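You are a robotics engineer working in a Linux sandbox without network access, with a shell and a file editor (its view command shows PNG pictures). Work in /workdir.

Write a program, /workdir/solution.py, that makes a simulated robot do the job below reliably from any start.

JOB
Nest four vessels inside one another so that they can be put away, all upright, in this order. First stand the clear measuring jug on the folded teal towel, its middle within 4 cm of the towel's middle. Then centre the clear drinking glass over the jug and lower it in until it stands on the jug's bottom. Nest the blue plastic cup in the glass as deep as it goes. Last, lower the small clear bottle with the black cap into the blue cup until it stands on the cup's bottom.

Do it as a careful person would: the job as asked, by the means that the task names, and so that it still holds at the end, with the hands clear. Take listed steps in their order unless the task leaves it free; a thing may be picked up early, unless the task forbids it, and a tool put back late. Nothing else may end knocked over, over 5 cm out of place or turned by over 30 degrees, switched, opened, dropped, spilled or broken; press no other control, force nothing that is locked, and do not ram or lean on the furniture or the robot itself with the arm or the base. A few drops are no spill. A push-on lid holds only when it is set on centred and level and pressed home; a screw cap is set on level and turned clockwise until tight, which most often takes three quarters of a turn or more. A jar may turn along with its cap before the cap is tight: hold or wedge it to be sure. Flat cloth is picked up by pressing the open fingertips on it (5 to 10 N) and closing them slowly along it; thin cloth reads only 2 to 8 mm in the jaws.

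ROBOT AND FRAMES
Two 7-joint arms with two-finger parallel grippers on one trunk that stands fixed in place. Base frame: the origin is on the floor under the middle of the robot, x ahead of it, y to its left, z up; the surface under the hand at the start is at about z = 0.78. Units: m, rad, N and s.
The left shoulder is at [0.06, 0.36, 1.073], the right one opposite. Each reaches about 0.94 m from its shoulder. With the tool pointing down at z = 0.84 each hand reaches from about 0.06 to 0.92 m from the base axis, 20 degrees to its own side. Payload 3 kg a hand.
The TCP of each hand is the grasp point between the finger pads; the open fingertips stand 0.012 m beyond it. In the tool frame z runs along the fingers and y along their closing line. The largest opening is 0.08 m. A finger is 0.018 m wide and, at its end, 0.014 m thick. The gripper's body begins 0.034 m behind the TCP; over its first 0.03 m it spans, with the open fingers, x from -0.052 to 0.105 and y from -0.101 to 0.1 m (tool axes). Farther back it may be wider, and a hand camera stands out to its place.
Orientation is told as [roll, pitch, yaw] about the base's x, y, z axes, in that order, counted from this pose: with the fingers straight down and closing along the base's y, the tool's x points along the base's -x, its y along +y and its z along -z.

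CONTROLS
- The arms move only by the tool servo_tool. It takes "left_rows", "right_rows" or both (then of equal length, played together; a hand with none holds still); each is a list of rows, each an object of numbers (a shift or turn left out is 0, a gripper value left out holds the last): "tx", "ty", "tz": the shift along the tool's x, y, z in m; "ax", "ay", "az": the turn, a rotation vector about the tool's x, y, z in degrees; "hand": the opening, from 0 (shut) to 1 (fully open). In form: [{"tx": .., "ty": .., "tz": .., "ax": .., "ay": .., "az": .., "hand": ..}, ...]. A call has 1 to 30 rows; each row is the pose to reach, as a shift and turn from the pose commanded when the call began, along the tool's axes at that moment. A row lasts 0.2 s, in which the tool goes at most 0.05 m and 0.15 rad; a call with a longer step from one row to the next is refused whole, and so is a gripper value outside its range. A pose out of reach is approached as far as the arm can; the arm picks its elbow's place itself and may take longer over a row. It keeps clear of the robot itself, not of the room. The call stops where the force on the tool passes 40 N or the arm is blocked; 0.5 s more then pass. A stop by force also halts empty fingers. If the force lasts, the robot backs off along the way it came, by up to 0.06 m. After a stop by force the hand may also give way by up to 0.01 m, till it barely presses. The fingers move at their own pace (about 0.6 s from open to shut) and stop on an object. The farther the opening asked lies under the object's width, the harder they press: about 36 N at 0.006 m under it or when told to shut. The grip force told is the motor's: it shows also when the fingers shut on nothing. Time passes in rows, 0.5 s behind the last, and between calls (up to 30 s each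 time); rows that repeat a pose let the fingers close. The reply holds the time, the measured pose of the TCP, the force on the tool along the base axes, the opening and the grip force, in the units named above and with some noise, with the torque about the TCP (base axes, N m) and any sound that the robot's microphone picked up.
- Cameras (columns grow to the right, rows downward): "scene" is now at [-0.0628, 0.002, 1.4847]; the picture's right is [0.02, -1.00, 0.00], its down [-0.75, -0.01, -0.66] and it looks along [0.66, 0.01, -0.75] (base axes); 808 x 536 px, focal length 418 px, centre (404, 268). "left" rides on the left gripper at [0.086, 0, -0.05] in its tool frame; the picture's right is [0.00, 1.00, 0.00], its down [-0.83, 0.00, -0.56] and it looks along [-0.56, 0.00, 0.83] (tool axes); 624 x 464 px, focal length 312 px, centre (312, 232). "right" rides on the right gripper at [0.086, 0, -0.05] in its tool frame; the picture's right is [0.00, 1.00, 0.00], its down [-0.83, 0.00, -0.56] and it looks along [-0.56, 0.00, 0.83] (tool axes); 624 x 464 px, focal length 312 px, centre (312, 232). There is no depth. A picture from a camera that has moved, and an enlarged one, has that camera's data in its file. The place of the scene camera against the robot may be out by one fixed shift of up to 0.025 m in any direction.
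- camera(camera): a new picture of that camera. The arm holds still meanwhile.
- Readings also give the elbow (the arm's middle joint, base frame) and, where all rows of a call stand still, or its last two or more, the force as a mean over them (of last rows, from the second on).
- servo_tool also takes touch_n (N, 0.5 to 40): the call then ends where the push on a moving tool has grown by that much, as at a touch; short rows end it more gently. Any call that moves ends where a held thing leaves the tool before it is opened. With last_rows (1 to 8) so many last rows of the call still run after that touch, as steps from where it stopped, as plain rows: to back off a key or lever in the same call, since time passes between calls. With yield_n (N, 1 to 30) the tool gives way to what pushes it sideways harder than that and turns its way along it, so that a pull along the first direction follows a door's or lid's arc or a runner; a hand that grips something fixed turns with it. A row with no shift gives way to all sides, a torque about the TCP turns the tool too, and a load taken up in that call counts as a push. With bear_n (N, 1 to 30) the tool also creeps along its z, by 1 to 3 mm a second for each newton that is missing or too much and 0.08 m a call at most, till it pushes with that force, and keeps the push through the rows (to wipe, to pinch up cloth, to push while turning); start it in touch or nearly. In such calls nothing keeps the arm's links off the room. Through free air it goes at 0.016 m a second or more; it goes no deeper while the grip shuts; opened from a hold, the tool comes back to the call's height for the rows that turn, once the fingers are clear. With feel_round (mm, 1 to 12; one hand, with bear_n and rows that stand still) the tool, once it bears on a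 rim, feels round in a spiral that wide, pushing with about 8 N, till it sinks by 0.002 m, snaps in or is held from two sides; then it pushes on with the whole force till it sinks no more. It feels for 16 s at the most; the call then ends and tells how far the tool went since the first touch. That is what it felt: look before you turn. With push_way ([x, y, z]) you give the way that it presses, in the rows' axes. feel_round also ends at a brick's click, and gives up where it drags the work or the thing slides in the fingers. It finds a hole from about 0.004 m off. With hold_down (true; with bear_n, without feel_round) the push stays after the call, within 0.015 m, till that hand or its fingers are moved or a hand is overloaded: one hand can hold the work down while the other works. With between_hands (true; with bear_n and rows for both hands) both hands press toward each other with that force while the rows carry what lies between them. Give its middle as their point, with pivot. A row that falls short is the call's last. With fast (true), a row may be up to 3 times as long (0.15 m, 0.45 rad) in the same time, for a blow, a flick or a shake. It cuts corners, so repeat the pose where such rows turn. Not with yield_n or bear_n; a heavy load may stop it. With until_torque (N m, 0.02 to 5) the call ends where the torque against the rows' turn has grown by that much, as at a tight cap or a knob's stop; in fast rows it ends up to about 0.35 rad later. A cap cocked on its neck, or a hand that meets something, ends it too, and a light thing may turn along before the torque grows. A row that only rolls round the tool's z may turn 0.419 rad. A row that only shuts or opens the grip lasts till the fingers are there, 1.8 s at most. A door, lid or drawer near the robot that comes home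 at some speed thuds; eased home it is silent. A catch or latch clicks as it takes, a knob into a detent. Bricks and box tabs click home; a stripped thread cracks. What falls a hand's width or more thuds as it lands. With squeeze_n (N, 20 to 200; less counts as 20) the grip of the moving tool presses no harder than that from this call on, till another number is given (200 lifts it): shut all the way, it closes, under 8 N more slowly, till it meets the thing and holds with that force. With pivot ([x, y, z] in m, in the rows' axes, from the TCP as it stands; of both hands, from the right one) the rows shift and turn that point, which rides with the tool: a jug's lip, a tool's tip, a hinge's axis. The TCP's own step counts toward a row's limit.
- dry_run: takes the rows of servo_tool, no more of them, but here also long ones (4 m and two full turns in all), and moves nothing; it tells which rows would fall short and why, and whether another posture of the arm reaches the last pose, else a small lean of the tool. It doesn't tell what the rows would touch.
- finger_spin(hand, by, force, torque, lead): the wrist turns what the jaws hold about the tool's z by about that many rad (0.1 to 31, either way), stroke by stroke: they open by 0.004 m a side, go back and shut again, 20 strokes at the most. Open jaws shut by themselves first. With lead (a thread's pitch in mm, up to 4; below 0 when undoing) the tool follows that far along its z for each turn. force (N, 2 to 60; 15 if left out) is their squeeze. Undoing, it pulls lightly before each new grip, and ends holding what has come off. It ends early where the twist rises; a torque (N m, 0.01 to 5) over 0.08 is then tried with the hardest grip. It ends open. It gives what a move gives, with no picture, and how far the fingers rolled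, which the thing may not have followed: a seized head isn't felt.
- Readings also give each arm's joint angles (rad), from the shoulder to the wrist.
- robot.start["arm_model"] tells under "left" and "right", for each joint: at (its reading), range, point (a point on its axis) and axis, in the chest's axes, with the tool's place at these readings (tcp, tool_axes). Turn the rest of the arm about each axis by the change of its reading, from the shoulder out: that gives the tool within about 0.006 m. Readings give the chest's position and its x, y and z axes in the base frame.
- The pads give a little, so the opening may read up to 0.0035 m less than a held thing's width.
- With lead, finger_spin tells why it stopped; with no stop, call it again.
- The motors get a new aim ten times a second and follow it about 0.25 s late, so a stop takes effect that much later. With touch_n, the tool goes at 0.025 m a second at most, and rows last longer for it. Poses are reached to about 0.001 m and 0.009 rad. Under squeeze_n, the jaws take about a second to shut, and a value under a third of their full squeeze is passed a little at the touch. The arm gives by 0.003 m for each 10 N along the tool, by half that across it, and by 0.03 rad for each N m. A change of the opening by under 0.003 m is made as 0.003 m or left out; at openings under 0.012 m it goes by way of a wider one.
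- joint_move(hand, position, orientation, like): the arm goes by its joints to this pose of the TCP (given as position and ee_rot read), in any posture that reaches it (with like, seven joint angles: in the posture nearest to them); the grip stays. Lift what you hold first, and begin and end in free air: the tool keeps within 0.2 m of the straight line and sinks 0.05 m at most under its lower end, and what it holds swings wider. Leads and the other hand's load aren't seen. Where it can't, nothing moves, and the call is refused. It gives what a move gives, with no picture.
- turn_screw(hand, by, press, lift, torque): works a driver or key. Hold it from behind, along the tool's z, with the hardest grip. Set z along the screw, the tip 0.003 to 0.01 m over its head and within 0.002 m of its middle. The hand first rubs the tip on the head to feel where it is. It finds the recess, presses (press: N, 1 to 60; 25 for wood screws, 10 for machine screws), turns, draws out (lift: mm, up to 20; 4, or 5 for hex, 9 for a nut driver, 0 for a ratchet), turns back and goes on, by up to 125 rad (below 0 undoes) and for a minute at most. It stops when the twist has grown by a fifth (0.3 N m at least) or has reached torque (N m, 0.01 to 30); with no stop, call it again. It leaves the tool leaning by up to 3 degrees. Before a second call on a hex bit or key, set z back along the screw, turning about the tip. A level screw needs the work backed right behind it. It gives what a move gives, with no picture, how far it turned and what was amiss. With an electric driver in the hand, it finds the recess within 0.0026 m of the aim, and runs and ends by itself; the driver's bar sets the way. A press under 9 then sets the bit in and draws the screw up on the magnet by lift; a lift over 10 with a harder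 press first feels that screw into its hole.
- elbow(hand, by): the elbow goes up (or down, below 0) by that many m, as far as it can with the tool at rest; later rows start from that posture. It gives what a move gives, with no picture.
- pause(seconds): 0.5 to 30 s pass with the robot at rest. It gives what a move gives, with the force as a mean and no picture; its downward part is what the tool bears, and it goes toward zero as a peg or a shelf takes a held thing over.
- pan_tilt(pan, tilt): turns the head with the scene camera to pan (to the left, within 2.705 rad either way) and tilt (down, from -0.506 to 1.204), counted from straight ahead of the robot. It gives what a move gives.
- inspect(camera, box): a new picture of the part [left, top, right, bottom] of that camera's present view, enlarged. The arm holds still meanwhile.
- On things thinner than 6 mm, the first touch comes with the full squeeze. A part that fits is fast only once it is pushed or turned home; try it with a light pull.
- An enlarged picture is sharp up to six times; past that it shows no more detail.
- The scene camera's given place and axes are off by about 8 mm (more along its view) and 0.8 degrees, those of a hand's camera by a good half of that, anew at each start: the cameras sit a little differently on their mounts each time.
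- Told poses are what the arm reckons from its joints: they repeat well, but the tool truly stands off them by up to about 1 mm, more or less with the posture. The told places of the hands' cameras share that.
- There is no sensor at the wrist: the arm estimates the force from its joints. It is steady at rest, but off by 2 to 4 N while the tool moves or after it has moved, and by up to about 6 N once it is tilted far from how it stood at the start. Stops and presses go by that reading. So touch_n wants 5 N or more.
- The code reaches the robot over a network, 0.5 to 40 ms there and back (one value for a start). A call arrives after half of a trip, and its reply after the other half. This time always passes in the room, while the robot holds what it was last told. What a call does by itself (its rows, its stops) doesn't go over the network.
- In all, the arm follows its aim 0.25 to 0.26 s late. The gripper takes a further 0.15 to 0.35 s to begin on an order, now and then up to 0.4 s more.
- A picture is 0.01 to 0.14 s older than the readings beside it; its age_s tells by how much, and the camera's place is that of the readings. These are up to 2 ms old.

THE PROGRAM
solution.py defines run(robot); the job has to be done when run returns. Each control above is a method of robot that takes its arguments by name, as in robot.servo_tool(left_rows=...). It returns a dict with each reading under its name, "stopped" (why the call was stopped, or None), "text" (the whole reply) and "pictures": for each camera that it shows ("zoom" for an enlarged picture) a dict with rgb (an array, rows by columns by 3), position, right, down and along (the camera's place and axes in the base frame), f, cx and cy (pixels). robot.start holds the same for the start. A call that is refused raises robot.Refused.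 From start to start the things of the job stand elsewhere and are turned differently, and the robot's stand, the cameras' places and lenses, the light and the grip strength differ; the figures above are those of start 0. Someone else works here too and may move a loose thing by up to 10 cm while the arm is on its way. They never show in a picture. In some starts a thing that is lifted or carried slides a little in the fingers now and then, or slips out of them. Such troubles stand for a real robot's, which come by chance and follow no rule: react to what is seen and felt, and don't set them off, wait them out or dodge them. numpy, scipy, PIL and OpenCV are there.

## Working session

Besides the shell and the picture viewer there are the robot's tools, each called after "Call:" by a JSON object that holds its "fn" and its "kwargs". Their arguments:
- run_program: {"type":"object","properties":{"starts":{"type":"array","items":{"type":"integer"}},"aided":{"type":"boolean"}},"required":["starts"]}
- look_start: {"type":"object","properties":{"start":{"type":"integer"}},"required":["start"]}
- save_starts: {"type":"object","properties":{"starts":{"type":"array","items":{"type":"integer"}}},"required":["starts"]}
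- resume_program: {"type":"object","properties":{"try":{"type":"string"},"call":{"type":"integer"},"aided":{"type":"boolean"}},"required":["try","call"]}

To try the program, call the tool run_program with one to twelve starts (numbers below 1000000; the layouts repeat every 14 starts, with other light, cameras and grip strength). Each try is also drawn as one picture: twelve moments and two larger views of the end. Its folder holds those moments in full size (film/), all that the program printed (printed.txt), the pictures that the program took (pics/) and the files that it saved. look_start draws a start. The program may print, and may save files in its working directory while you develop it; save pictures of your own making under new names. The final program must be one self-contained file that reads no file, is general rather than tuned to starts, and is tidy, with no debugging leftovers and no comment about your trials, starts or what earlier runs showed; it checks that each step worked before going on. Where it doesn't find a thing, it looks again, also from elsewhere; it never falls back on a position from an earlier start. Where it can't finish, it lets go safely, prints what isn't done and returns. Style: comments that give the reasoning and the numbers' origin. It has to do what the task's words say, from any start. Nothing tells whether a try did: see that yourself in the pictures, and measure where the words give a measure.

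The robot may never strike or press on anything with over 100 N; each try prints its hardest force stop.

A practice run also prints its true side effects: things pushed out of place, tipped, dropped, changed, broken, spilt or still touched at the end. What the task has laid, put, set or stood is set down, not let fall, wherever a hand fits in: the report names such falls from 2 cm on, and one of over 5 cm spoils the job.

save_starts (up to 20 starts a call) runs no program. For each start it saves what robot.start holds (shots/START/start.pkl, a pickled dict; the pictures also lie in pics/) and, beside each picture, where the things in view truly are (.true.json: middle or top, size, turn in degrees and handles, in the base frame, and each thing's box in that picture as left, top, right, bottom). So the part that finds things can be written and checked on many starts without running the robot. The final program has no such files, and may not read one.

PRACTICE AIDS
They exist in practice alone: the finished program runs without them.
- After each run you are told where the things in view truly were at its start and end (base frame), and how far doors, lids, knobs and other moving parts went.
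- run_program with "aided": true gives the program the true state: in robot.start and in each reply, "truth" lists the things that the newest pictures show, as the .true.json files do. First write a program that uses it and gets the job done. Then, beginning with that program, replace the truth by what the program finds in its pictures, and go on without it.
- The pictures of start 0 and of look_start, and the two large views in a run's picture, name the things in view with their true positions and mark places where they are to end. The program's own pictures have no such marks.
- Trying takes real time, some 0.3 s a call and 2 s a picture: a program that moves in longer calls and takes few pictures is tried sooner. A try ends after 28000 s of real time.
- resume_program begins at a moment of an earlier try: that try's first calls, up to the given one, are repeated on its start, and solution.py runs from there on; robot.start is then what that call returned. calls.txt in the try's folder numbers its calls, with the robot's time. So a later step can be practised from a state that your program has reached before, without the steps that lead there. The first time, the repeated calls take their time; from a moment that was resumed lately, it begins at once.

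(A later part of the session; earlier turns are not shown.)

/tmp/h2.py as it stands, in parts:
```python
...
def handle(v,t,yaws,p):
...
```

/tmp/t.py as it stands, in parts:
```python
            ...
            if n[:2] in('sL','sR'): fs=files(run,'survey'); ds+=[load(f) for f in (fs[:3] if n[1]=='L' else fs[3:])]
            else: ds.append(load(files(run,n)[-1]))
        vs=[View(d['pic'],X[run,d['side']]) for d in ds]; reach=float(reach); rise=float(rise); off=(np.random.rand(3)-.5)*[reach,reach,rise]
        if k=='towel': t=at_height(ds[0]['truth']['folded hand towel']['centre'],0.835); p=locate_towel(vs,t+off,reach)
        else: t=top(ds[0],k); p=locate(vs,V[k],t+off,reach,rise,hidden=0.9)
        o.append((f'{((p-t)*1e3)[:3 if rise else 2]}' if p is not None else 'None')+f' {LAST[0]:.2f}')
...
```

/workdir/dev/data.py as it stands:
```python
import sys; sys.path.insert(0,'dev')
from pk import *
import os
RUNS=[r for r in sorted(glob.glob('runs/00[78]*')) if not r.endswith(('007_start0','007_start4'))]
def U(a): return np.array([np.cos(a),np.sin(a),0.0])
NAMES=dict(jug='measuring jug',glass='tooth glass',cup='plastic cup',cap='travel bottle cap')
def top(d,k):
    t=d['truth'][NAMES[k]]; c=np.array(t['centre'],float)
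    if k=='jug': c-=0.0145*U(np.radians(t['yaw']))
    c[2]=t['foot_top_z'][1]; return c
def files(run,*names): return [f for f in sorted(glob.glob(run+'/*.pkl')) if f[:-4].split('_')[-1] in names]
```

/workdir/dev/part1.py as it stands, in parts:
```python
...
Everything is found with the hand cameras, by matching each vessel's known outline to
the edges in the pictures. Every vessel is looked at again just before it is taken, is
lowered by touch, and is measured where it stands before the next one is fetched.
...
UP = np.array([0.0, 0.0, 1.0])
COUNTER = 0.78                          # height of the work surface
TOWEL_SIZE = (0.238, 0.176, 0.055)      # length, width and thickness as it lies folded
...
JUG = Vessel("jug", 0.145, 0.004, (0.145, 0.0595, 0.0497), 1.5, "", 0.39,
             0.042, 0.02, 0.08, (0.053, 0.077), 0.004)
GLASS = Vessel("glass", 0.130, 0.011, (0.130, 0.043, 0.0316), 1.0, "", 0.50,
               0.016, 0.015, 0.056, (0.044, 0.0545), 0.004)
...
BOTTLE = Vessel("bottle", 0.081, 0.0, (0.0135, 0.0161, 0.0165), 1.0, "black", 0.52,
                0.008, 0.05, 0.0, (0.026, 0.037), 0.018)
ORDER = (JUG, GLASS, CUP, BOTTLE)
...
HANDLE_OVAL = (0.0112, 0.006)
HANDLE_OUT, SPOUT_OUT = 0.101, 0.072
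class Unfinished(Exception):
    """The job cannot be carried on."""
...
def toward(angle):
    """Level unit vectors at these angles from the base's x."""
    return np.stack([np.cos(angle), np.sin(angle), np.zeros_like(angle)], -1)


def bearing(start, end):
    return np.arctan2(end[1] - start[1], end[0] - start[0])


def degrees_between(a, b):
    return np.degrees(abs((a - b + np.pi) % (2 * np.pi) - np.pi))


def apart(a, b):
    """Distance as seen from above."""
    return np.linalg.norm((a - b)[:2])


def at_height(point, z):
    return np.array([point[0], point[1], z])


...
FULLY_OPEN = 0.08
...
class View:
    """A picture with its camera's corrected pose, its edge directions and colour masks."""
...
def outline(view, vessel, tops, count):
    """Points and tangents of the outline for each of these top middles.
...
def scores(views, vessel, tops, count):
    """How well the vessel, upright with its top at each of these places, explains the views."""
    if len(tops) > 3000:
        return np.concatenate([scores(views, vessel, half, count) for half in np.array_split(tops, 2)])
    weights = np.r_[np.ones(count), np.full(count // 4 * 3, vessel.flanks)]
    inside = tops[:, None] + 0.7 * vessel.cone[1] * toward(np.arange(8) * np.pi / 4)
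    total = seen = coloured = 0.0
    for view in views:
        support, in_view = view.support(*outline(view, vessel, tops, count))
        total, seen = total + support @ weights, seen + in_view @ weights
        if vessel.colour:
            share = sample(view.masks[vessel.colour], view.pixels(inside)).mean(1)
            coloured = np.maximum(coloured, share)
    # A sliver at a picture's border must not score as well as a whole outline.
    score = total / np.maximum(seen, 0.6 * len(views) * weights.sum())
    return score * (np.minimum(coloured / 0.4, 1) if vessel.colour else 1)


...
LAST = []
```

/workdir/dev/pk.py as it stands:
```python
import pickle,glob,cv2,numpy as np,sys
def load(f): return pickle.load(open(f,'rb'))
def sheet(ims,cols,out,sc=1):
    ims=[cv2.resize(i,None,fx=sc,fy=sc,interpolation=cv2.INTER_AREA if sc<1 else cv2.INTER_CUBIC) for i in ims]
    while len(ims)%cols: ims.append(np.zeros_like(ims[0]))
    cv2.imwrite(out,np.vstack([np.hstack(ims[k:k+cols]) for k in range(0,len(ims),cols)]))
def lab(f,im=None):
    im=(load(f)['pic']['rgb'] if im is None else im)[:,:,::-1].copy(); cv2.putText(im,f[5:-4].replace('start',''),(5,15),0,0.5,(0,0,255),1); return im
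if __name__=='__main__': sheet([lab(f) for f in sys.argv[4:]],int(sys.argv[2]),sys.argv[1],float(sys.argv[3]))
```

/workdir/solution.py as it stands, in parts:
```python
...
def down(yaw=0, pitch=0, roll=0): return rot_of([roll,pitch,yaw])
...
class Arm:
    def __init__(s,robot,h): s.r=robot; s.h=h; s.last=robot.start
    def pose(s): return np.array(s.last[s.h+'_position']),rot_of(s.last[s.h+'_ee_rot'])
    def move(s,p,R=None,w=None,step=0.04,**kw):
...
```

```bash
cd /workdir && sed -i 's/^for run in RUNS:\n    o=\[\]/XX/' /tmp/t.py && python3 - <<'E'
s=open('/tmp/t.py').read()
s=s.replace("            else: ds.append(load(files(run,n)[-1]))","            else: ds+=[load(f) for f in files(run,n)[-1:]]\n        if not ds: o.append('-'); continue")
open('/tmp/t.py','w').write(s)
E
python3 /tmp/t.py jug:arrive0:0.015:0 jug:arrive1:0.015:0 jug:arrive2:0.015:0 jug:nest1:0.015:0 jug:nest3:0.015:0 jug:nesthigh3:0.015:0 > /tmp/o1 & python3 /tmp/t.py jug:jugheld:0.02:0 glass:held0:0.02:0 cup:held1:0.02:0 cap:held2:0.02:0 cap:arrive2:0.02:0; wait; cat /tmp/o1;  python3 dev/pk.py dev/a.png 4 0.65 runs/008_start{7,13}/*{jugheld,held0,held2,arrive0}.pkl
```

```text
007_start1  - | [ 0.7 -0.2] 0.49 | [ 0.8 -0.1] 0.60 | [-0.8 -0.6] 0.71 | [-2.0 -0.9] 0.62
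007_start2  - | [ 1.7  1.3] 0.55 | [-0.2  1.7] 0.60 | [-1.3  0.1] 0.68 | [-0.8  1.5] 0.59
007_start3  - | [ 0.8 -0.8] 0.62 | [-0.3  0.5] 0.67 | [-0.7 -1.1] 0.68 | [-0.5 -1.5] 0.65
007_start5  - | [-0.7 -0.1] 0.54 | [ 0.2 -1.2] 0.66 | [-1.0 -1.1] 0.65 | [ 0.2 -0.4] 0.58
007_start8  - | [ 1.1 -0.6] 0.48 | [-1.1  0.6] 0.66 | [-3.0  0.6] 0.59 | [-4.5 -2.4] 0.52
008_start0  [-2.3 -0.4] 0.55 | [ 1.6 -2.5] 0.55 | [ 1.2  0.2] 0.62 | [-0.1 -0.3] 0.69 | [-0.1 -0.7] 0.62
008_start10 [-1.1 -0.4] 0.66 | [ 3.7  0.7] 0.57 | [ 2.3 -0.1] 0.65 | [ 0.3 -0.4] 0.69 | [-2.4 -1.5] 0.56
008_start13 [-0.1 -0.6] 0.58 | [ 0.7  1.2] 0.56 | [-0.8  0.6] 0.68 | [-2.9  0.1] 0.62 | [-2.8 -0.1] 0.63
008_start4  [ 1.0 -0.9] 0.59 | [ 2.2  0.6] 0.58 | [ 1.0 -0.5] 0.65 | [-0.2  1.0] 0.63 | [-0.6  0.4] 0.59
008_start7  [-2.0 -0.1] 0.66 | [-1.4 -0.6] 0.55 | [ 0.8 -1.2] 0.53 | [-0.6 -0.8] 0.63 | [-1.2 -2.1] 0.58
007_start1  [-1.6 -0.3] 0.57 | [-1.5  0.2] 0.54 | [-1.6 -0.3] 0.54 | [-1.6 -0.3] 0.59 | [-1.5  0.1] 0.59 | [-1.4 -0.1] 0.60
007_start2  [-1.1  1.7] 0.56 | [-1.3  1.5] 0.59 | [-1.3  0.9] 0.60 | [-1.0  0.8] 0.59 | [-1.3  0.8] 0.61 | [-0.7  1.0] 0.67
007_start3  [-0.3  0.0] 0.60 | [-0.1 -0.2] 0.62 | [ 0.1 -0.4] 0.61 | [-0.2 -0.8] 0.59 | [-0.2 -1.5] 0.60 | [-0.7 -1.5] 0.68
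007_start5  [ 0.2 -0.6] 0.60 | [ 0.1 -0.4] 0.59 | [ 0.9 -0.1] 0.57 | [-0.3 -0.3] 0.61 | [-0.3 -0.2] 0.58 | [ 0.8 -1.1] 0.62
007_start8  [-2.1 -0.4] 0.54 | [-1.9  0.1] 0.53 | [-2.0 -0.4] 0.55 | [-2.0 -0.3] 0.57 | [-2.2 -0.5] 0.60 | [-1.7 -0.3] 0.47
008_start0  [ 0.3 -1.2] 0.66 | [-0.2 -1.7] 0.65 | [-0.8 -0.8] 0.64 | [-0.6 -1.2] 0.68 | [-0.5 -1.2] 0.68 | [-0.5 -1.4] 0.67
008_start10 [-0.1 -0.3] 0.53 | [-0.4 -0.7] 0.56 | [-0.4 -0.5] 0.57 | [-0.3 -1.1] 0.59 | [-0.1 -1.0] 0.60 | [-0.1 -0.5] 0.60
008_start13 [-2.8  0.9] 0.54 | [-2.9  0.6] 0.54 | [-2.3  0.6] 0.57 | [-2.0  0.4] 0.59 | [-2.0  0.5] 0.59 | [-2.7  0.3] 0.62
008_start4  [-0.8 -0.4] 0.52 | [-1.4  0.1] 0.51 | [-1.4  0.1] 0.52 | [-1.2 -0.2] 0.50 | [-1.2  0.1] 0.52 | [-1.4 -0.5] 0.62
008_start7  [-1.6 -3.0] 0.54 | [-1.5 -2.7] 0.48 | [-1.4 -2.5] 0.46 | [-1.6 -2.1] 0.48 | [-1.6 -2.0] 0.49 | [-1.9 -3.2] 0.57
```

View /workdir/dev/a.png

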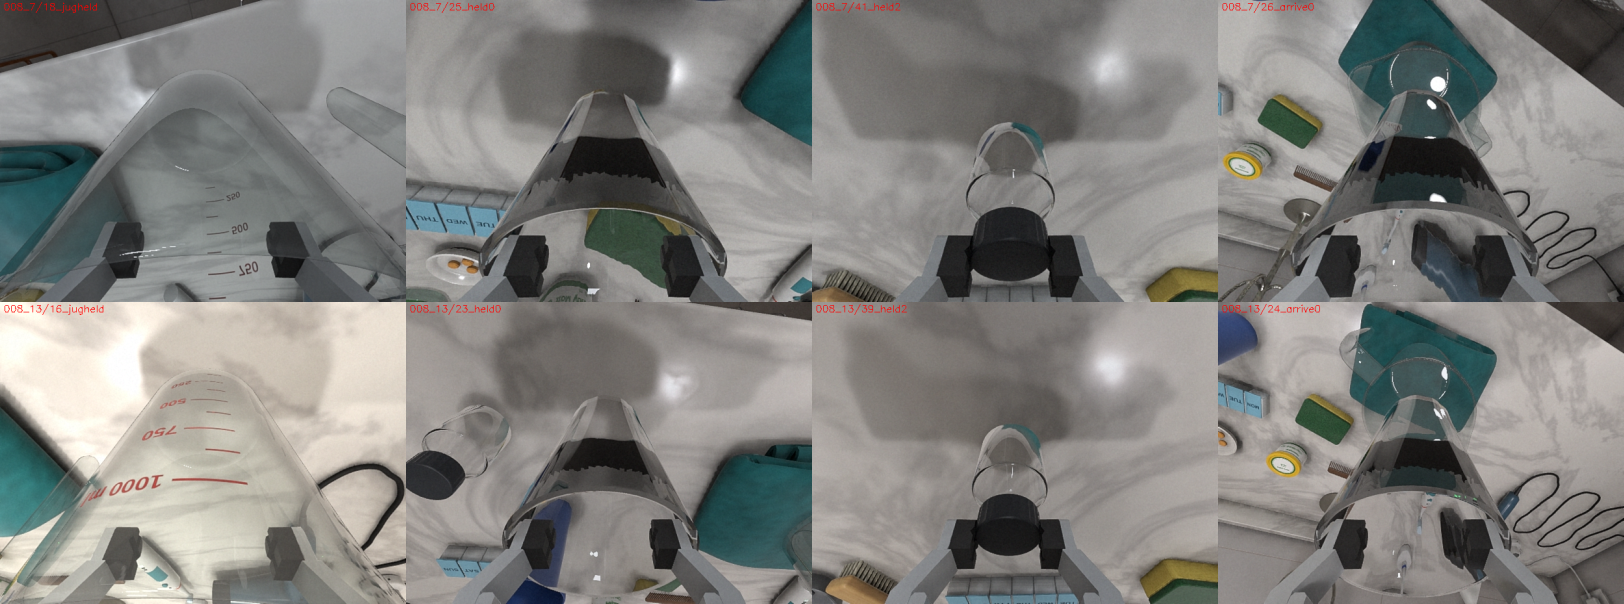

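```bash
cd /workdir && cat runs/00*/log.txt runs/00*/printed.txt 2>/dev/null | grep -oE " t [0-9.]+ [a-zA-Z].*" | sed -E 's/ t [0-9.]+ //; s/[0-9.]+/N/g' | sort | uniq -c | sort -rn | head; grep -h "left the tool" runs/00*/calls.txt runs/00*/printed.txt runs/00*/log.txt | head -4 | cut -c1-300; head -12 runs/008_start0/calls.txt | cut -c1-200; grep -hE "FALL|lean" runs/008*/log.txt | tr '\n' ';' | cut -c1-2500
```

```text
    184 None
     21 stopped in row N (right hand): the force on the tool changed by as much as was asked; the
      9 stopped in row N (left hand): the force on the tool changed by as much as was asked; the c
      2 stopped in row N (left hand): the held thing left the tool; the commanded pose is now the 
      1 stopped in row N (left hand): the force on the tool changed by as much as was asked; the 
STOP stopped in row 4 (left hand): the held thing left the tool; the commanded pose is now the measured one
left to [0.6301 0.3714 0.9795] err [-0.3 -0.1  0. ] F [-0.6, 1.3, -0.5] w 0.0 t 45.3 stopped in row 4 (left hand): the held thing left the tool; the commanded pose is now the 
left to [0.6857 0.3376 0.9795] err [-0.3 -0.6  0.5] F [-0.1, -0.4, 1.0] w 0.0 t 41.4 stopped in row 4 (left hand): the held thing left the tool; the commanded pose is now the 
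1 2.4 s servo_tool
2 2.4 s camera
3 3.7 s servo_tool
4 3.8 s camera
5 5.1 s servo_tool
6 5.2 s camera
7 6.7 s servo_tool
8 8.1 s servo_tool
9 8.1 s camera
10 10.0 s servo_tool
11 10.1 s camera
12 13.4 s servo_tool
jug lean 0.0;tooth glass lean 0.0;FALL tooth glass -0.001 tip [0.6514 0.133  0.9525];plastic cup lean 0.0;FALL plastic cup 0.001 tip [0.6514 0.1329 0.9429];travel bottle lean 0.0;FALL travel bottle 0.012 tip [0.6515 0.1337 0.9383];jug lean 0.0;tooth glass lean 4.0;FALL tooth glass -0.001 tip [0.7691 0.0152 0.9535];plastic cup lean 3.0000000000000004;FALL plastic cup 0.004 tip [0.7697 0.0152 0.9446];travel bottle lean 2.0;FALL travel bottle 0.013 tip [0.7696 0.0147 0.9398];jug lean 4.0;tooth glass lean 0.0;FALL tooth glass -0.001 tip [ 0.7593 -0.0402  0.9524];plastic cup lean 0.0;FALL plastic cup 0.002 tip [ 0.7589 -0.0401  0.9424];travel bottle lean 0.0;FALL travel bottle 0.01 tip [ 0.7639 -0.0405  0.9372];jug lean 0.0;tooth glass lean 0.0;FALL tooth glass 0.001 tip [0.6727 0.1052 0.9534];plastic cup lean 0.0;FALL plastic cup 0.002 tip [0.6727 0.1063 0.9431];travel bottle lean 0.0;FALL travel bottle 0.012 tip [0.6733 0.1068 0.9393];jug lean 0.0;jug lean 0.0;tooth glass lean 0.0;FALL tooth glass -0.001 tip [ 0.722  -0.003   0.9532];plastic cup lean 0.0;FALL plastic cup 0.002 tip [ 0.7225 -0.0026  0.9424];travel bottle lean 0.0;FALL travel bottle 0.012 tip [ 0.7224 -0.0027  0.9386];
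```

```bash
cd /workdir && cat > dev/part2.py <<'E'


# ------------------------------------------------------------------------------ motion

TIP = 0.012                         # the fingertips stand this far beyond the TCP
DOWN = np.diag([-1.0, 1.0, -1.0])   # the tool's axes at orientation [0, 0, 0]
TOUCH = 7.0                         # N: just above the 2 to 4 N error of a moving arm
# An empty hand travels with its tips 5 cm above the jug's rim on the towel.
TRAVEL = COUNTER + TOWEL_SIZE[2] + JUG.height + 0.05
# Turns of the hand about the vertical, away from facing outwards, the smallest first.
TWISTS = np.radians(sorted(range(-60, 61, 5), key=abs))


def pointing(heading, lean):
    """Tool axes: fingers down, leaning towards `heading` about their closing line."""
    return Rotation.from_euler("xyz", [0, -lean, heading]).as_matrix() @ DOWN


class Arm:
    """One arm with its gripper and camera."""

    def __init__(self, robot, side):
        self.robot, self.side = robot, side
        self.sign = 1 if side == "left" else -1
        self.shoulder = np.array([0.06, 0.36 * self.sign, 1.073])
        self.camera = None
        self.read(robot.start)

    def read(self, reply):
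        self.position = np.array(reply[self.side + "_position"])
        self.axes = Rotation.from_euler("xyz", reply[self.side + "_ee_rot"]).as_matrix() @ DOWN
        self.tips = self.position + TIP * self.axes[:, 2]
        self.opening = reply[self.side + "_width"]

    def heading(self, point, twist=0.0):
        return bearing(self.shoulder, point) + twist

    def reaches(self, position, axes):
        """Whether the wrist stays in reach. By the arm model it lies 0.207 m behind the TCP
        and 0.088 m off the tool's axis, and the stretched arm ends just beyond 0.712 m."""
        wrist = position - 0.207 * axes[:, 2] - self.shoulder
        along = wrist @ axes[:, 2]
        return np.hypot(along, np.linalg.norm(wrist - along * axes[:, 2]) - 0.088) < 0.712

    def pose(self, point, twist=0.0, lean=0.0, above=0.0):
        """TCP position, axes and lean that put the fingertips `above` over `point`.

        Where that is out of reach, hand and load lean further outwards about `point`.
        """
        heading = self.heading(point, twist)
        for more in np.radians(np.arange(0, 35, 0.5)):
            axes = pointing(heading, lean + more)
            position = point - above * pointing(heading, more)[:, 2] - TIP * axes[:, 2]
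            if self.reaches(position, axes):
                break
        return position, axes, lean + more

    def go(self, point, twist=0.0, lean=0.0, above=0.0, step=0.04, touch=None):
        """Move straight to that pose, `step` a row. Returns why it stopped, or None."""
        position, axes, _ = self.pose(point, twist, lean, above)
        shift = self.axes.T @ (position - self.position)
        rotation = Rotation.from_matrix(self.axes.T @ axes).as_rotvec()
        needed = max(np.linalg.norm(shift) / step, np.linalg.norm(rotation) / 0.14)
        count = int(np.clip(np.ceil(needed), 1, 30))
        whole = dict(zip(("tx", "ty", "tz", "ax", "ay", "az"), np.r_[shift, np.degrees(rotation)]))
        rows = [{key: float(value * (k + 1) / count) for key, value in whole.items()}
                for k in range(count)]
        return self.servo(rows, **({"touch_n": touch} if touch else {}))

    def servo(self, rows, **options):
        reply = self.robot.servo_tool(**{self.side + "_rows": rows}, **options)
        self.read(reply)
        return reply["stopped"]

    def fingers(self, opening):
        self.servo([{"hand": opening / FULLY_OPEN}])

    def rise(self):
        """Go straight up to the travelling height, keeping the hand's twist and lean."""
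        twist = np.arctan2(-self.axes[0, 1], self.axes[1, 1]) - self.heading(self.tips)
        lean = np.arcsin(-self.axes[2, 0])
        for z, step in ((self.tips[2] + 0.03, 0.01), (TRAVEL, 0.03)):
            if self.tips[2] < TRAVEL - 0.01:
                self.go(at_height(self.tips, min(z, TRAVEL)), twist, lean, step=step)

    def travel(self, point):
        """Take the empty hand there over everything, and open it to clear the camera's view."""
        self.rise()
        if self.go(at_height(point, max(point[2], TRAVEL))):
            raise Unfinished(f"the {self.side} arm was stopped on its way")
        if self.opening < FULLY_OPEN - 0.002:
            self.fingers(FULLY_OPEN)

    def park(self):
        self.travel(np.array([0.55, 0.42 * self.sign, 1.18]))

    def picture(self):
        return self.robot.camera(camera=self.side)["pictures"][self.side]

    def look(self, point=None):
        if point is not None:
            self.travel(point)
        return View(self.picture(), self.camera)


class Lost(Exception):
    """The vessel has slipped out of the fingers."""


class Hindered(Exception):
    """The vessel is still held, but cannot be set down where it should be."""


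class Load:
    """A vessel in a hand. Its places are those of the middle of its bottom."""

    def __init__(self, arm, vessel, place, twist, lean):
        self.arm, self.vessel, self.place, self.twist, self.lean = arm, vessel, place, twist, lean
        self.hang = vessel.height - vessel.depth

    def is_held(self):
        """Without the vessel the fingers run on to the opening asked for."""
        return self.vessel.held[0] < self.arm.opening < self.vessel.held[1]

    def over(self, floor):
        return self.arm.tips[2] - self.hang - floor[2]

    def go(self, place, step, touch=None):
        stopped = self.arm.go(place, self.twist, self.lean, self.hang, step, touch)
        if not self.is_held():
            raise Lost
        self.place = place
        return stopped

    def carry(self, place, twist):
        """Straight up to the height of `place`, then across."""
        for target, self.twist in ((at_height(self.place, place[2]), self.twist), (place, twist)):
            stopped = self.go(target, 0.03)
            # A vessel that only slid in the fingers also ends the call; it can go on.
            if stopped and "left the tool" in stopped:
                stopped = self.go(target, 0.02)
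            if stopped:
                self.place = self.arm.tips - UP * self.hang
                raise Hindered(f"the {self.vessel.name} met something on its way")

    def lower(self, floor):
        """Lower it by touch until it stands on `floor`.

        If it touches too early, a finger is most likely on a rim: the fit is tightest
        along the closing line, so it tries again a little to either side.
        """
        for nudge in (0, 0.0015, -0.0015, 0.003, -0.003, 0):
            aim = floor + nudge * self.arm.axes[:, 1]
            if self.over(floor) < 0.035:
                self.go(aim + UP * (self.over(floor) + 0.004), 0.004)
            if self.over(floor) < 0.04 or not self.go(aim + UP * 0.034, 0.01, TOUCH):
                self.go(aim - UP * 0.008, 0.003, TOUCH)
            if self.over(floor) < self.vessel.gap:
                return
            if self.over(floor) >= 0.035:
                self.go(aim + UP * (self.over(floor) + 0.004), 0.004)
        # If it has slid in the fingers, it hangs lower by up to the grip's depth.
        if self.over(floor) > self.vessel.gap + min(self.vessel.depth, 0.02):
            raise Hindered(f"the {self.vessel.name} did not go down far enough")

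    def release(self):
        """Let go and draw the fingers together, so that they cannot wedge and lift anything."""
        if self.vessel is BOTTLE:
            ajar = self.arm.opening + 0.004
            self.arm.fingers(ajar)
            # In the cup the cap sinks away below the tips; elsewhere it stays between them.
            if self.place[2] > COUNTER + 0.03:
                self.arm.fingers(0.02)
                if self.is_held():
                    self.arm.fingers(ajar)
        else:
            self.arm.fingers(0.02)
        self.arm.rise()


# --------------------------------------------------------------------------------- job

def clears_jug(heading, handle, margin=0):
    """Whether a hand over the jug has neither handle nor spout under its camera, which hangs
    on the side towards the robot and dips below the rim when the hand leans."""
    return 20 + margin <= degrees_between(heading, handle) <= 140 - margin


class Job:
    """What is known about the things, and the steps that nest them."""

    # Fingertip x and z of the rows of places from which the counter is searched.
    LOOKOUTS = ((0.62, 1.16), (0.52, 1.22), (0.70, 1.12))

    def __init__(self, robot):
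        self.arms = [Arm(robot, "left"), Arm(robot, "right")]
        self.tops = {}          # middle of each vessel's top, as last seen
        self.towel = None       # middle of the towel's top
        self.handle = 0.0       # direction of the jug's handle
        self.nester = None      # the arm on the side of the glass, which watches the nest
        self.standing = 0       # how many vessels, in order, were seen to stand as asked
        self.load = None

    def arm_at(self, point):
        """The arm on that side, with the other one out of its way."""
        nearer, other = sorted(self.arms, key=lambda arm: apart(arm.shoulder, point))
        if self.in_nest(point):
            return self.use(self.nester)
        return self.use(nearer)

    def use(self, arm):
        for other in self.arms:
            if other is not arm and other.tips[1] * other.sign < 0.4:
                other.park()
        return arm

    def in_nest(self, top):
        return self.standing > 0 and apart(top, self.tops[JUG]) < JUG.cone[1]

    def survey(self, vessels):
        """Search the whole counter for these vessels and the towel."""
        middle, reach = np.array([0.75, 0.0, COUNTER]), (0.25, 0.7)
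        missing = list(vessels)
        for x, z in self.LOOKOUTS:
            views = []
            for arm in self.arms:
                pictures = []
                for y in (0.2, 0.35, 0.5):
                    arm.travel(np.array([x, y * arm.sign, z]))
                    pictures.append(arm.picture())
                if arm.camera is None:
                    arm.camera = camera_error(pictures)
                if arm.camera is not None:
                    views += [View(picture, arm.camera) for picture in pictures]
            if any(arm.camera is None for arm in self.arms):
                continue
            for vessel in list(missing):
                top = locate(views, vessel, middle + UP * vessel.height, reach)
                if top is not None:
                    self.tops[vessel] = top
                    missing.remove(vessel)
            if self.towel is None:
                self.towel = locate_towel(views, middle, reach)
            if not missing and self.towel is not None:
                return
        raise Unfinished(f"the {missing[0].name} was not found upright" if missing
                         else "the towel was not found")

    def floor_for(self, vessel):
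        """Where the middle of the vessel's bottom belongs."""
        if vessel is not JUG:
            outer = ORDER[ORDER.index(vessel) - 1]
            return self.tops[outer] + UP * (outer.floor - outer.height)
        # A far towel makes the hand lean. Of the 4 cm allowed, 1.7 go towards the nesting
        # arm, 0.7 to the doubt whether the handle counts for the jug's middle, and the
        # rest is left for the towel's uneven outline.
        inwards = np.clip(apart(self.towel, self.nester.shoulder) - 0.77, 0, 0.017)
        return (self.towel - inwards * toward(self.nester.heading(self.towel))
                - (HANDLE_OUT - SPOUT_OUT) / 4 * toward(self.handle))

    def twists_for(self, arm, vessel, top):
        """The hand's twist for taking the vessel and for setting it down."""
        if vessel is JUG:
            # No finger may spread into the spout, and the jug is turned for the nesting hand.
            take = next(t for t in TWISTS if clears_jug(arm.heading(top, t), self.handle)
                        and abs(degrees_between(arm.heading(top, t), self.handle) - 90) >= 20)
            carried = self.handle - arm.heading(top, take) + arm.heading(self.towel)
            return take, next(t for t in TWISTS
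                              if clears_jug(self.nester.heading(self.towel), carried + t, 5))
        jug = self.tops[JUG]
        parts = np.array([jug, jug + (HANDLE_OUT - HANDLE_OVAL[0]) * toward(self.handle)])

        def room(twist):
            """From the gripper's body (as given, 3 cm more for leaning) to jug and handle."""
            xy = ((parts - top) @ pointing(arm.heading(top, twist), 0))[:, :2]
            outside = xy - np.clip(xy, [-0.052, -0.101], [0.135, 0.101])
            return min(0.015, *(np.linalg.norm(outside, axis=1) - [SPOUT_OUT, HANDLE_OVAL[0]]))

        put = next(t for t in TWISTS if clears_jug(arm.heading(jug, t), self.handle))
        return put if self.in_nest(top) else max(TWISTS, key=room), put

    def take(self, vessel):
        """Grip the vessel. Returns the load and the twist for setting it down.

        It may be moved meanwhile, so it is seen from above, from close by and with the
        fingers at it, and the approach begins anew whenever two sightings disagree.
        """
        for _ in range(8):
            known = self.tops[vessel]
            arm = self.arm_at(known)
            above = arm.look(known + UP * 0.11)
            top = locate([above], vessel, known, 0.13)
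            if top is None:
                self.survey([vessel])
                continue
            self.tops[vessel] = top
            if apart(top, known) > 0.02:
                continue
            if vessel is JUG:
                # From straight above, a handle that points at the robot is out of the picture.
                aside = arm.look(top + UP * 0.16 - 0.1 * toward(arm.heading(top, 0.8)))
                self.handle = handle_direction([above, aside], top)
            twist, end_twist = self.twists_for(arm, vessel, top)
            # One lean serves both ends, so that the vessel is upright at both.
            end = self.floor_for(vessel) + UP * (vessel.height - vessel.depth + 0.02)
            lean = max(arm.pose(top + UP * (0.01 - vessel.depth), twist)[2], arm.pose(end, end_twist)[2])

            arm.go(top + UP * 0.045, twist, lean)
            top = locate([arm.look()], vessel, top, 0.02)
            if top is None or apart(top, self.tops[vessel]) > 0.006:
                continue
            self.tops[vessel] = top
            arm.fingers(vessel.free)
            arm.go(top + UP * 0.012, twist, lean, step=0.02)
            arm.go(top - UP * vessel.depth, twist, lean, step=0.01, touch=TOUCH + 2)
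            if arm.tips[2] > top[2] - vessel.depth + 0.004:
                continue
            still = locate([arm.look()], vessel, top, 0.02, hidden=0.3)
            if still is None or apart(still, top) > 0.008:
                continue
            arm.fingers(vessel.grip)
            self.load = Load(arm, vessel, top - UP * vessel.height, twist, lean)
            if self.load.is_held():
                return self.load, end_twist
            self.load = None
            arm.fingers(vessel.free)
        raise Unfinished(f"the {vessel.name} could not be gripped")

    def move(self, vessel):
        """Fetch the vessel and set it where it belongs, or else back where it stood."""
        load, twist = self.take(vessel)
        origin, first_twist, arm = load.place, load.twist, load.arm
        if vessel is JUG:
            self.handle += arm.heading(self.towel, twist) - arm.heading(origin, first_twist)
        floor = self.floor_for(vessel)
        # High enough to clear the towel or the jug's rim even after sliding in the fingers.
        height = self.towel[2] + (0.035 if vessel is JUG else JUG.height + 0.022)
        try:
            try:
                load.carry(at_height(floor, height), twist)
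                self.confirm_target(vessel, arm.look())
                load.lower(floor)
                self.tops[vessel] = floor + UP * vessel.height
            except Hindered as why:
                print(f"Putting it back: {why}.")
                load.carry(at_height(origin, height), first_twist)
                load.lower(origin)
            load.release()
        except Lost:
            print(f"The {vessel.name} slipped out of the fingers.")
            arm.fingers(vessel.free)
        self.load = None
        return floor

    def confirm_target(self, vessel, view):
        """With the load over it, see that the towel or the nest is still in its place."""
        if vessel is JUG:
            now = locate_towel([view], self.towel, 0.12)
            if now is None or apart(now, self.towel) > 0.02:
                self.towel = None
                raise Hindered("the towel is not seen where it lay")
        else:
            now = locate([view], JUG, self.tops[JUG], 0.015, hidden=0.1)
            if now is None or apart(now, self.tops[JUG]) > 0.005:
                raise Hindered("the jug is not seen where it stood")

    def review(self, vessel, floor):
        """Measure the nest up to this vessel, and count how many stand as asked."""
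        if self.towel is None:
            self.survey([])
        arm, self.standing = self.use(self.nester), 0
        jug = floor + UP * JUG.height if vessel is JUG else self.tops[JUG]
        for reach in (0.02, 0.13, 0.02):
            views = [arm.look(jug + UP * 0.045)]
            views.append(arm.look(jug + UP * 0.1 - 0.03 * toward(arm.heading(jug, 0.8))))
            found = locate(views, JUG, jug, reach)
            if found is not None and apart(found, jug) < 0.03:
                break
            if found is not None:
                jug = found
        else:
            if vessel is JUG:
                return
            raise Unfinished("the jug is no longer seen on the towel")
        self.tops[JUG], self.handle = found, handle_direction(views, found)
        if vessel is JUG:
            towel = locate_towel(views, self.towel, 0.12)
            if towel is not None and apart(towel, self.towel) > 0.02:
                self.towel = towel
        if self.jug_off_middle() > 0.032 and vessel is JUG:
            return
        self.standing = 1
        for inner in ORDER[1:ORDER.index(vessel) + 1]:
            seat = self.floor_for(inner) + UP * inner.height
            top = locate(views, inner, seat, 0.025, rise=0.02)
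            if top is None:
                return
            # Too high by less than this, a vessel cannot be told from one that stands.
            if top[2] > seat[2] + 0.007:
                self.tops[inner] = top
                return
            # With its height known, the nearer view alone gives the place most exactly.
            near = locate(views[:1], inner, at_height(top, seat[2]), 0.006, hidden=0.3)
            self.tops[inner] = at_height(top, seat[2]) if near is None else near
            if inner is vessel and apart(self.tops[inner], seat) > 0.01:
                return
            self.standing += 1

    def jug_off_middle(self):
        """From the towel's middle to the jug's axis or to its middle with the handle."""
        axis = self.tops[JUG]
        with_handle = axis + (HANDLE_OUT - SPOUT_OUT) / 2 * toward(self.handle)
        return max(apart(axis, self.towel), apart(with_handle, self.towel))

    def work(self):
        self.survey(ORDER)
        self.nester = self.arm_at(self.tops[GLASS])
        for _ in range(3 * len(ORDER)):
            vessel = ORDER[self.standing]
            self.review(vessel, self.move(vessel))
            if self.standing == len(ORDER):
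                return
        raise Unfinished("too many attempts")

    def clear_hands(self):
        """Set down what is still held, straight below, and take both hands away."""
        if self.load:
            self.load.arm.go(at_height(self.load.place, COUNTER - 0.005), self.load.twist,
                             self.load.lean, self.load.hang, 0.005, TOUCH)
            self.load.release()
        for arm in self.arms:
            arm.park()


def run(robot):
    job = Job(robot)
    try:
        job.work()
    except (Unfinished, Hindered, robot.Refused) as why:
        print(f"Stopped: {why}.")
    try:
        job.clear_hands()
    except (Unfinished, robot.Refused) as why:
        print(f"The hands are not clear: {why}.")
    left = [vessel.name for vessel in ORDER[job.standing:]]
    if left:
        print("Not done: " + ", ".join(left) + " not in place.")
    elif job.jug_off_middle() > 0.04:
        print("Not done: the vessels are nested, but the jug is off the towel's middle.")
    else:
        print("Done: bottle in cup in glass in jug, on the towel.")
E
cat > dev/shim.py <<'E'

# ---- development logging ----
_LOG = open('log.txt', 'w')
def _log(*a): print(*a, file=_LOG, flush=True)
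_f = lambda v: np.round(v, 4).tolist() if v is not None else None
_servo, _go, _locate, _towel, _handle, _cam, _pic = Arm.servo, Arm.go, locate, locate_towel, handle_direction, camera_error, Arm.picture
def _s(self, rows, **o):
    reply = self.robot.servo_tool(**{self.side + "_rows": rows}, **o); self.read(reply); self._r = reply
    if 'tx' not in rows[0]: _log(self.side, 'fingers', round(rows[0]['hand'] * 0.08, 4), '->', self.opening, 'F', reply[self.side + '_contact_force'], 't', reply['t'], reply['stopped'] or '')
    return reply['stopped']
def _g(self, point, twist=0.0, lean=0.0, above=0.0, step=0.04, touch=None):
    p, _, l = self.pose(point, twist, lean, above); st = _go(self, point, twist, lean, above, step, touch)
    _log(self.side, 'go', _f(point), 'tw %.0f lean %.1f/%.1f' % tuple(np.degrees([twist, lean, l])), 'err', np.round((self.position - p) * 1e3, 1).tolist(), 'tipz %.4f' % self.tips[2], 'w', self.opening, 'F', self._r[self.side + '_contact_force'], 't', self._r['t'], (st or '')[17:75])
    return st
def locate(views, vessel, around, reach, rise=0.0, hidden=0.0):
    r = _locate(views, vessel, around, reach, rise, hidden); _log('   see', vessel.name, len(views), reach, _f(r), 'score %.2f' % LAST[0]); return r
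def locate_towel(*a):
    r = _towel(*a); _log('   see towel', _f(r), 'score %.2f' % LAST[0]); return r
def handle_direction(*a):
    r = _handle(*a); _log('   handle %.0f' % np.degrees(r)); return r
def camera_error(p):
    r = _cam(p); _log('   camera', _f(r)); return r
def _p(self):
    _log('   picture', self.side); return _pic(self)
Arm.servo, Arm.go, Arm.picture = _s, _g, _p
E
cat > dev/build.py <<'E'
import sys,re
p1=open('dev/part1.py').read(); p2=open('dev/part2.py').read()
if 'final' in sys.argv:
    p1=''.join(l for l in p1.splitlines(True) if 'LAST' not in l); src=p1+p2
else: src=p1+p2+open('dev/shim.py').read()
open('solution.py','w').write(src); compile(src,'s','exec')
E
python3 - <<'E'
s=open('/workdir/dev/part1.py').read()
s=s.replace("total / np.maximum(seen, 0.6 * len(views) * weights.sum())","total / np.maximum(seen, 0.6 * min(len(views), 3) * weights.sum())")
open('/workdir/dev/part1.py','w').write(s)
E
python3 dev/build.py; sed -i 's/t+off,reach,rise,hidden=0.9)/t+off,reach,rise,hidden=0.9) if reach<0.3 else locate(vs,V[k],at_height([0.75,0],t[2]),(0.25,0.7),hidden=0.9)/' /tmp/t.py; (time python3 /tmp/t.py jug:sL+sR:0.4:0 glass:sL+sR:0.4:0) > /tmp/o1 2>&1 & python3 /tmp/t.py cup:sL+sR:0.4:0 cap:sL+sR:0.4:0 cup:nest3+nesthigh3:0.025:0.02; wait; cat /tmp/o1
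```

```text
007_start1  [-0.3  3.0] 0.62 | [ 0.4 -0.8] 0.57
007_start2  [ 0.0  0.6] 0.63 | [ 1.5  1.4] 0.81
007_start3  [ 2.5  1.7] 0.55 | [ 1.4  0.3] 0.80
007_start5  [ 0.1  1.0] 0.66 | [ 1.3 -0.5] 0.65
007_start8  [ 0.4  4.7] 0.66 | [ 0.9  3.2] 0.69
008_start0  [-2.9  0.0] 0.62 | [-0.1 -0.8] 0.72
008_start10 [-2.3  0.6] 0.71 | [ 2.5 -0.7] 0.66
008_start13 [-0.5  2.2] 0.60 | [-1.5  0.5] 0.81
008_start4  [ 3.0  1.9] 0.60 | [ 1.9  0.5] 0.64
008_start7  [-2.6 -1.5] 0.68 | [-1.6 -2.1] 0.63

real	0m28.837s
user	0m29.965s
sys	0m0.433sTraceback (most recent call last):
  File "/tmp/t.py", line 23, in <module>
    else: t=top(ds[0],k); p=locate(vs,V[k],t+off,reach,rise,hidden=0.9) if reach<0.3 else locate(vs,V[k],at_height([0.75,0],t[2]),(0.25,0.7),hidden=0.9)
            ~~~^^^^^^^^^
  File "/workdir/dev/data.py", line 8, in top
    t=d['truth'][NAMES[k]]; c=np.array(t['centre'],float)
      ~~~~~~~~~~^^^^^^^^^^
KeyError: 'travel bottle cap'
```

```bash
cd /workdir && sed -i 's/1.0, "", 0.50,/1.0, "", 0.46,/' dev/part1.py && python3 dev/build.py && python3 /tmp/t.py cup:sR+sL:0.4:0 cap:sR+sL:0.4:0 cup:nest3+nesthigh3:0.025:0.02
```

```text
007_start1  [-0.9 -0.9] 0.98 | [-1.6 -0.7] 0.88 | [-1.2 -0.6  1.1] 0.85
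007_start2  [ 2.0  0.0] 0.95 | [ 0.6  0.5] 0.89 | [-0.3  0.5  0.2] 0.88
007_start3  [ 1.4 -1.0] 0.96 | [ 0.1 -0.6] 0.89 | [-1.3 -1.7  0.9] 0.87
007_start5  [ 0.6 -0.9] 0.97 | [ 0.0 -0.5] 0.90 | [-0.8 -1.3  0.2] 0.90
007_start8  [-0.5  1.8] 0.94 | [-1.5  1.9] 0.88 | [-1.4  0.2 -1.3] 0.85
008_start0  [-0.9 -1.2] 0.97 | [-0.6 -0.9] 0.91 | [-0.4 -1.6  0.5] 0.92
008_start10 [ 1.1 -0.3] 0.93 | [ 1.1 -0.7] 0.89 | [ 1.5 -0.1 -1.0] 0.88
008_start13 [-3.0  0.2] 0.96 | [-2.8  0.3] 0.89 | [-2.5 -0.9 -0.2] 0.88
008_start4  [ 1.3 -1.1] 0.94 | [ 0.4  0.2] 0.87 | [-1.5 -0.4  1.0] 0.87
008_start7  [-1.6 -1.8] 0.91 | [-2.7 -2.0] 0.89 | [-0.8 -2.2  0.4] 0.83
```

Call:
{"fn": "run_program", "kwargs": {"starts": [14,19,26]}}

```text
start 14: the program ran to its end; ended at 195 s after 156 calls; force stops 0; side effects: beaker is still touched; picture: runs/009_start14/film.png
truly, at the start (base frame, m): measuring jug middle [0.685, 0.391, 0.852], turned -56.0 degrees; folded hand towel middle [0.658, 0.138, 0.807], turned -89.0 degrees; tooth glass middle [0.803, -0.355, 0.845], turned 21.0 degrees; plastic cup middle [0.677, -0.446, 0.83], turned 33.0 degrees; travel bottle middle [0.66, -0.35, 0.819], turned -180.0 degrees; travel bottle cap middle [0.66, -0.35, 0.854], turned 180.0 degrees
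truly, at the end (base frame, m): measuring jug middle [0.653, 0.08, 0.914], turned -80.0 degrees; folded hand towel middle [0.658, 0.137, 0.807], turned -89.0 degrees; tooth glass middle [0.648, 0.082, 0.912], turned 55.0 degrees; plastic cup middle [0.55, -0.42, 1.14], turned 36.0 degrees; travel bottle cap middle [0.549, -0.421, 1.168], turned 169.0 degrees
truly, parts that move: dryer switch slides from 0 (shut) to 12 (open) mm: 0 at the start, 0 to 0 on the way, 0 at the end; left top drawer slides from 0 (shut) to 380 (open) mm: 0 at the start, 0 to 0 on the way, 0 at the end; thursday lid turns from 0 (shut) to 115 (open) degrees: -0 at the start, -0 to -0 on the way, -0 at the end; friday lid turns from 0 (shut) to 115 (open) degrees: -0 at the start, -0 to -0 on the way, -0 at the end; wednesday lid turns from 0 (shut) to 115 (open) degrees: -0 at the start, -0 to -0 on the way, -0 at the end; saturday lid turns from 0 (shut) to 115 (open) degrees: -0 at the start, -0 to -0 on the way, -0 at the end; tuesday lid turns from 0 (shut) to 115 (open) degrees: -0 at the start, -0 to -0 on the way, -0 at the end; sunday lid turns from 0 (shut) to 115 (open) degrees: -0 at the start, -0 to -0 on the way, -0 at the end
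Stopped: the glass could not be gripped.
Not done: glass, cup, bottle not in place.

start 19: the program ran to its end; ended at 274 s after 218 calls; force stops 0; side effects: none; picture: runs/009_start19/film.png
truly, at the start (base frame, m): measuring jug middle [0.827, 0.288, 0.852], turned 170.0 degrees; folded hand towel middle [0.73, 0.004, 0.807], turned 175.0 degrees; tooth glass middle [0.804, -0.206, 0.845], turned 28.0 degrees; plastic cup middle [0.846, -0.404, 0.83], turned 179.0 degrees; travel bottle middle [0.71, -0.35, 0.819], turned 180.0 degrees; travel bottle cap middle [0.71, -0.35, 0.854], turned 180.0 degrees
truly, at the end (base frame, m): measuring jug middle [0.726, 0.007, 0.908], turned 107.0 degrees; folded hand towel middle [0.73, 0.004, 0.807], turned 175.0 degrees; tooth glass middle [0.73, -0.007, 0.904], turned 47.0 degrees; plastic cup middle [0.73, -0.007, 0.9], turned -137.0 degrees; travel bottle middle [0.729, -0.008, 0.893], turned -155.0 degrees
truly, parts that move: dryer switch slides from 0 (shut) to 12 (open) mm: 0 at the start, 0 to 0 on the way, 0 at the end; toothbrush button slides from 0 (shut) to 2 (open) mm: -0 at the start, -0 to -0 on the way, -0 at the end; left top drawer slides from 0 (shut) to 380 (open) mm: 0 at the start, 0 to 0 on the way, 0 at the end; monday lid turns from 0 (shut) to 115 (open) degrees: -0 at the start, -0 to -0 on the way, -0 at the end; tuesday lid turns from 0 (shut) to 115 (open) degrees: -0 at the start, -0 to -0 on the way, -0 at the end; wednesday lid turns from 0 (shut) to 115 (open) degrees: -0 at the start, -0 to -0 on the way, -0 at the end; thursday lid turns from 0 (shut) to 115 (open) degrees: -0 at the start, -0 to -0 on the way, -0 at the end; friday lid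 turns from 0 (shut) to 115 (open) degrees: -0 at the start, -0 to -0 on the way, -0 at the end
Stopped: the cup could not be gripped.
Not done: cup, bottle not in place.

start 26: the program ran to its end; ended at 578 s after 300 calls; force stops 0; side effects: none; picture: runs/009_start26/film.png
truly, at the start (base frame, m): measuring jug middle [0.695, 0.367, 0.852], turned -145.0 degrees; folded hand towel middle [0.799, 0.08, 0.807], turned 178.0 degrees; tooth glass middle [0.65, -0.18, 0.845], turned -11.0 degrees; plastic cup middle [0.749, -0.452, 0.83], turned 19.0 degrees; travel bottle middle [0.71, -0.35, 0.819], turned -180.0 degrees; travel bottle cap middle [0.71, -0.35, 0.854], turned 180.0 degrees
truly, at the end (base frame, m): measuring jug middle [0.777, 0.072, 0.908], turned 163.0 degrees; folded hand towel middle [0.799, 0.08, 0.807], turned 178.0 degrees; tooth glass middle [0.793, 0.067, 0.904], turned -17.0 degrees; plastic cup middle [0.742, -0.448, 0.83], turned -17.0 degrees; travel bottle middle [0.71, -0.35, 0.819], turned -180.0 degrees; travel bottle cap middle [0.71, -0.35, 0.854], turned 180.0 degrees
truly, parts that move: dryer switch slides from 0 (shut) to 12 (open) mm: 0 at the start, 0 to 0 on the way, 0 at the end; left top drawer slides from 0 (shut) to 380 (open) mm: 0 at the start, 0 to 0 on the way, 0 at the end; toothbrush button slides from 0 (shut) to 2 (open) mm: -0 at the start, -0 to -0 on the way, -0 at the end; monday lid turns from 0 (shut) to 115 (open) degrees: -0 at the start, -0 to -0 on the way, -0 at the end; tuesday lid turns from 0 (shut) to 115 (open) degrees: -0 at the start, -0 to -0 on the way, -0 at the end; wednesday lid turns from 0 (shut) to 115 (open) degrees: -0 at the start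, -0 to -0 on the way, -0 at the end; thursday lid turns from 0 (shut) to 115 (open) degrees: -0 at the start, -0 to -0 on the way, -0 at the end; friday lid turns from 0 (shut) to 115 (open) degrees: -0 at the start, -0 to -0 on the way, -0 at the end
Putting it back: the jug is not seen where it stood.
Putting it back: the jug is not seen where it stood.
Putting it back: the jug is not seen where it stood.
Putting it back: the jug is not seen where it stood.
Putting it back: the jug is not seen where it stood.
Putting it back: the jug is not seen where it stood.
Putting it back: the jug is not seen where it stood.
Putting it back: the jug is not seen where it stood.
Putting it back: the jug is not seen where it stood.
Putting it back: the jug is not seen where it stood.
Stopped: too many attempts.
Not done: cup, bottle not in place.
```

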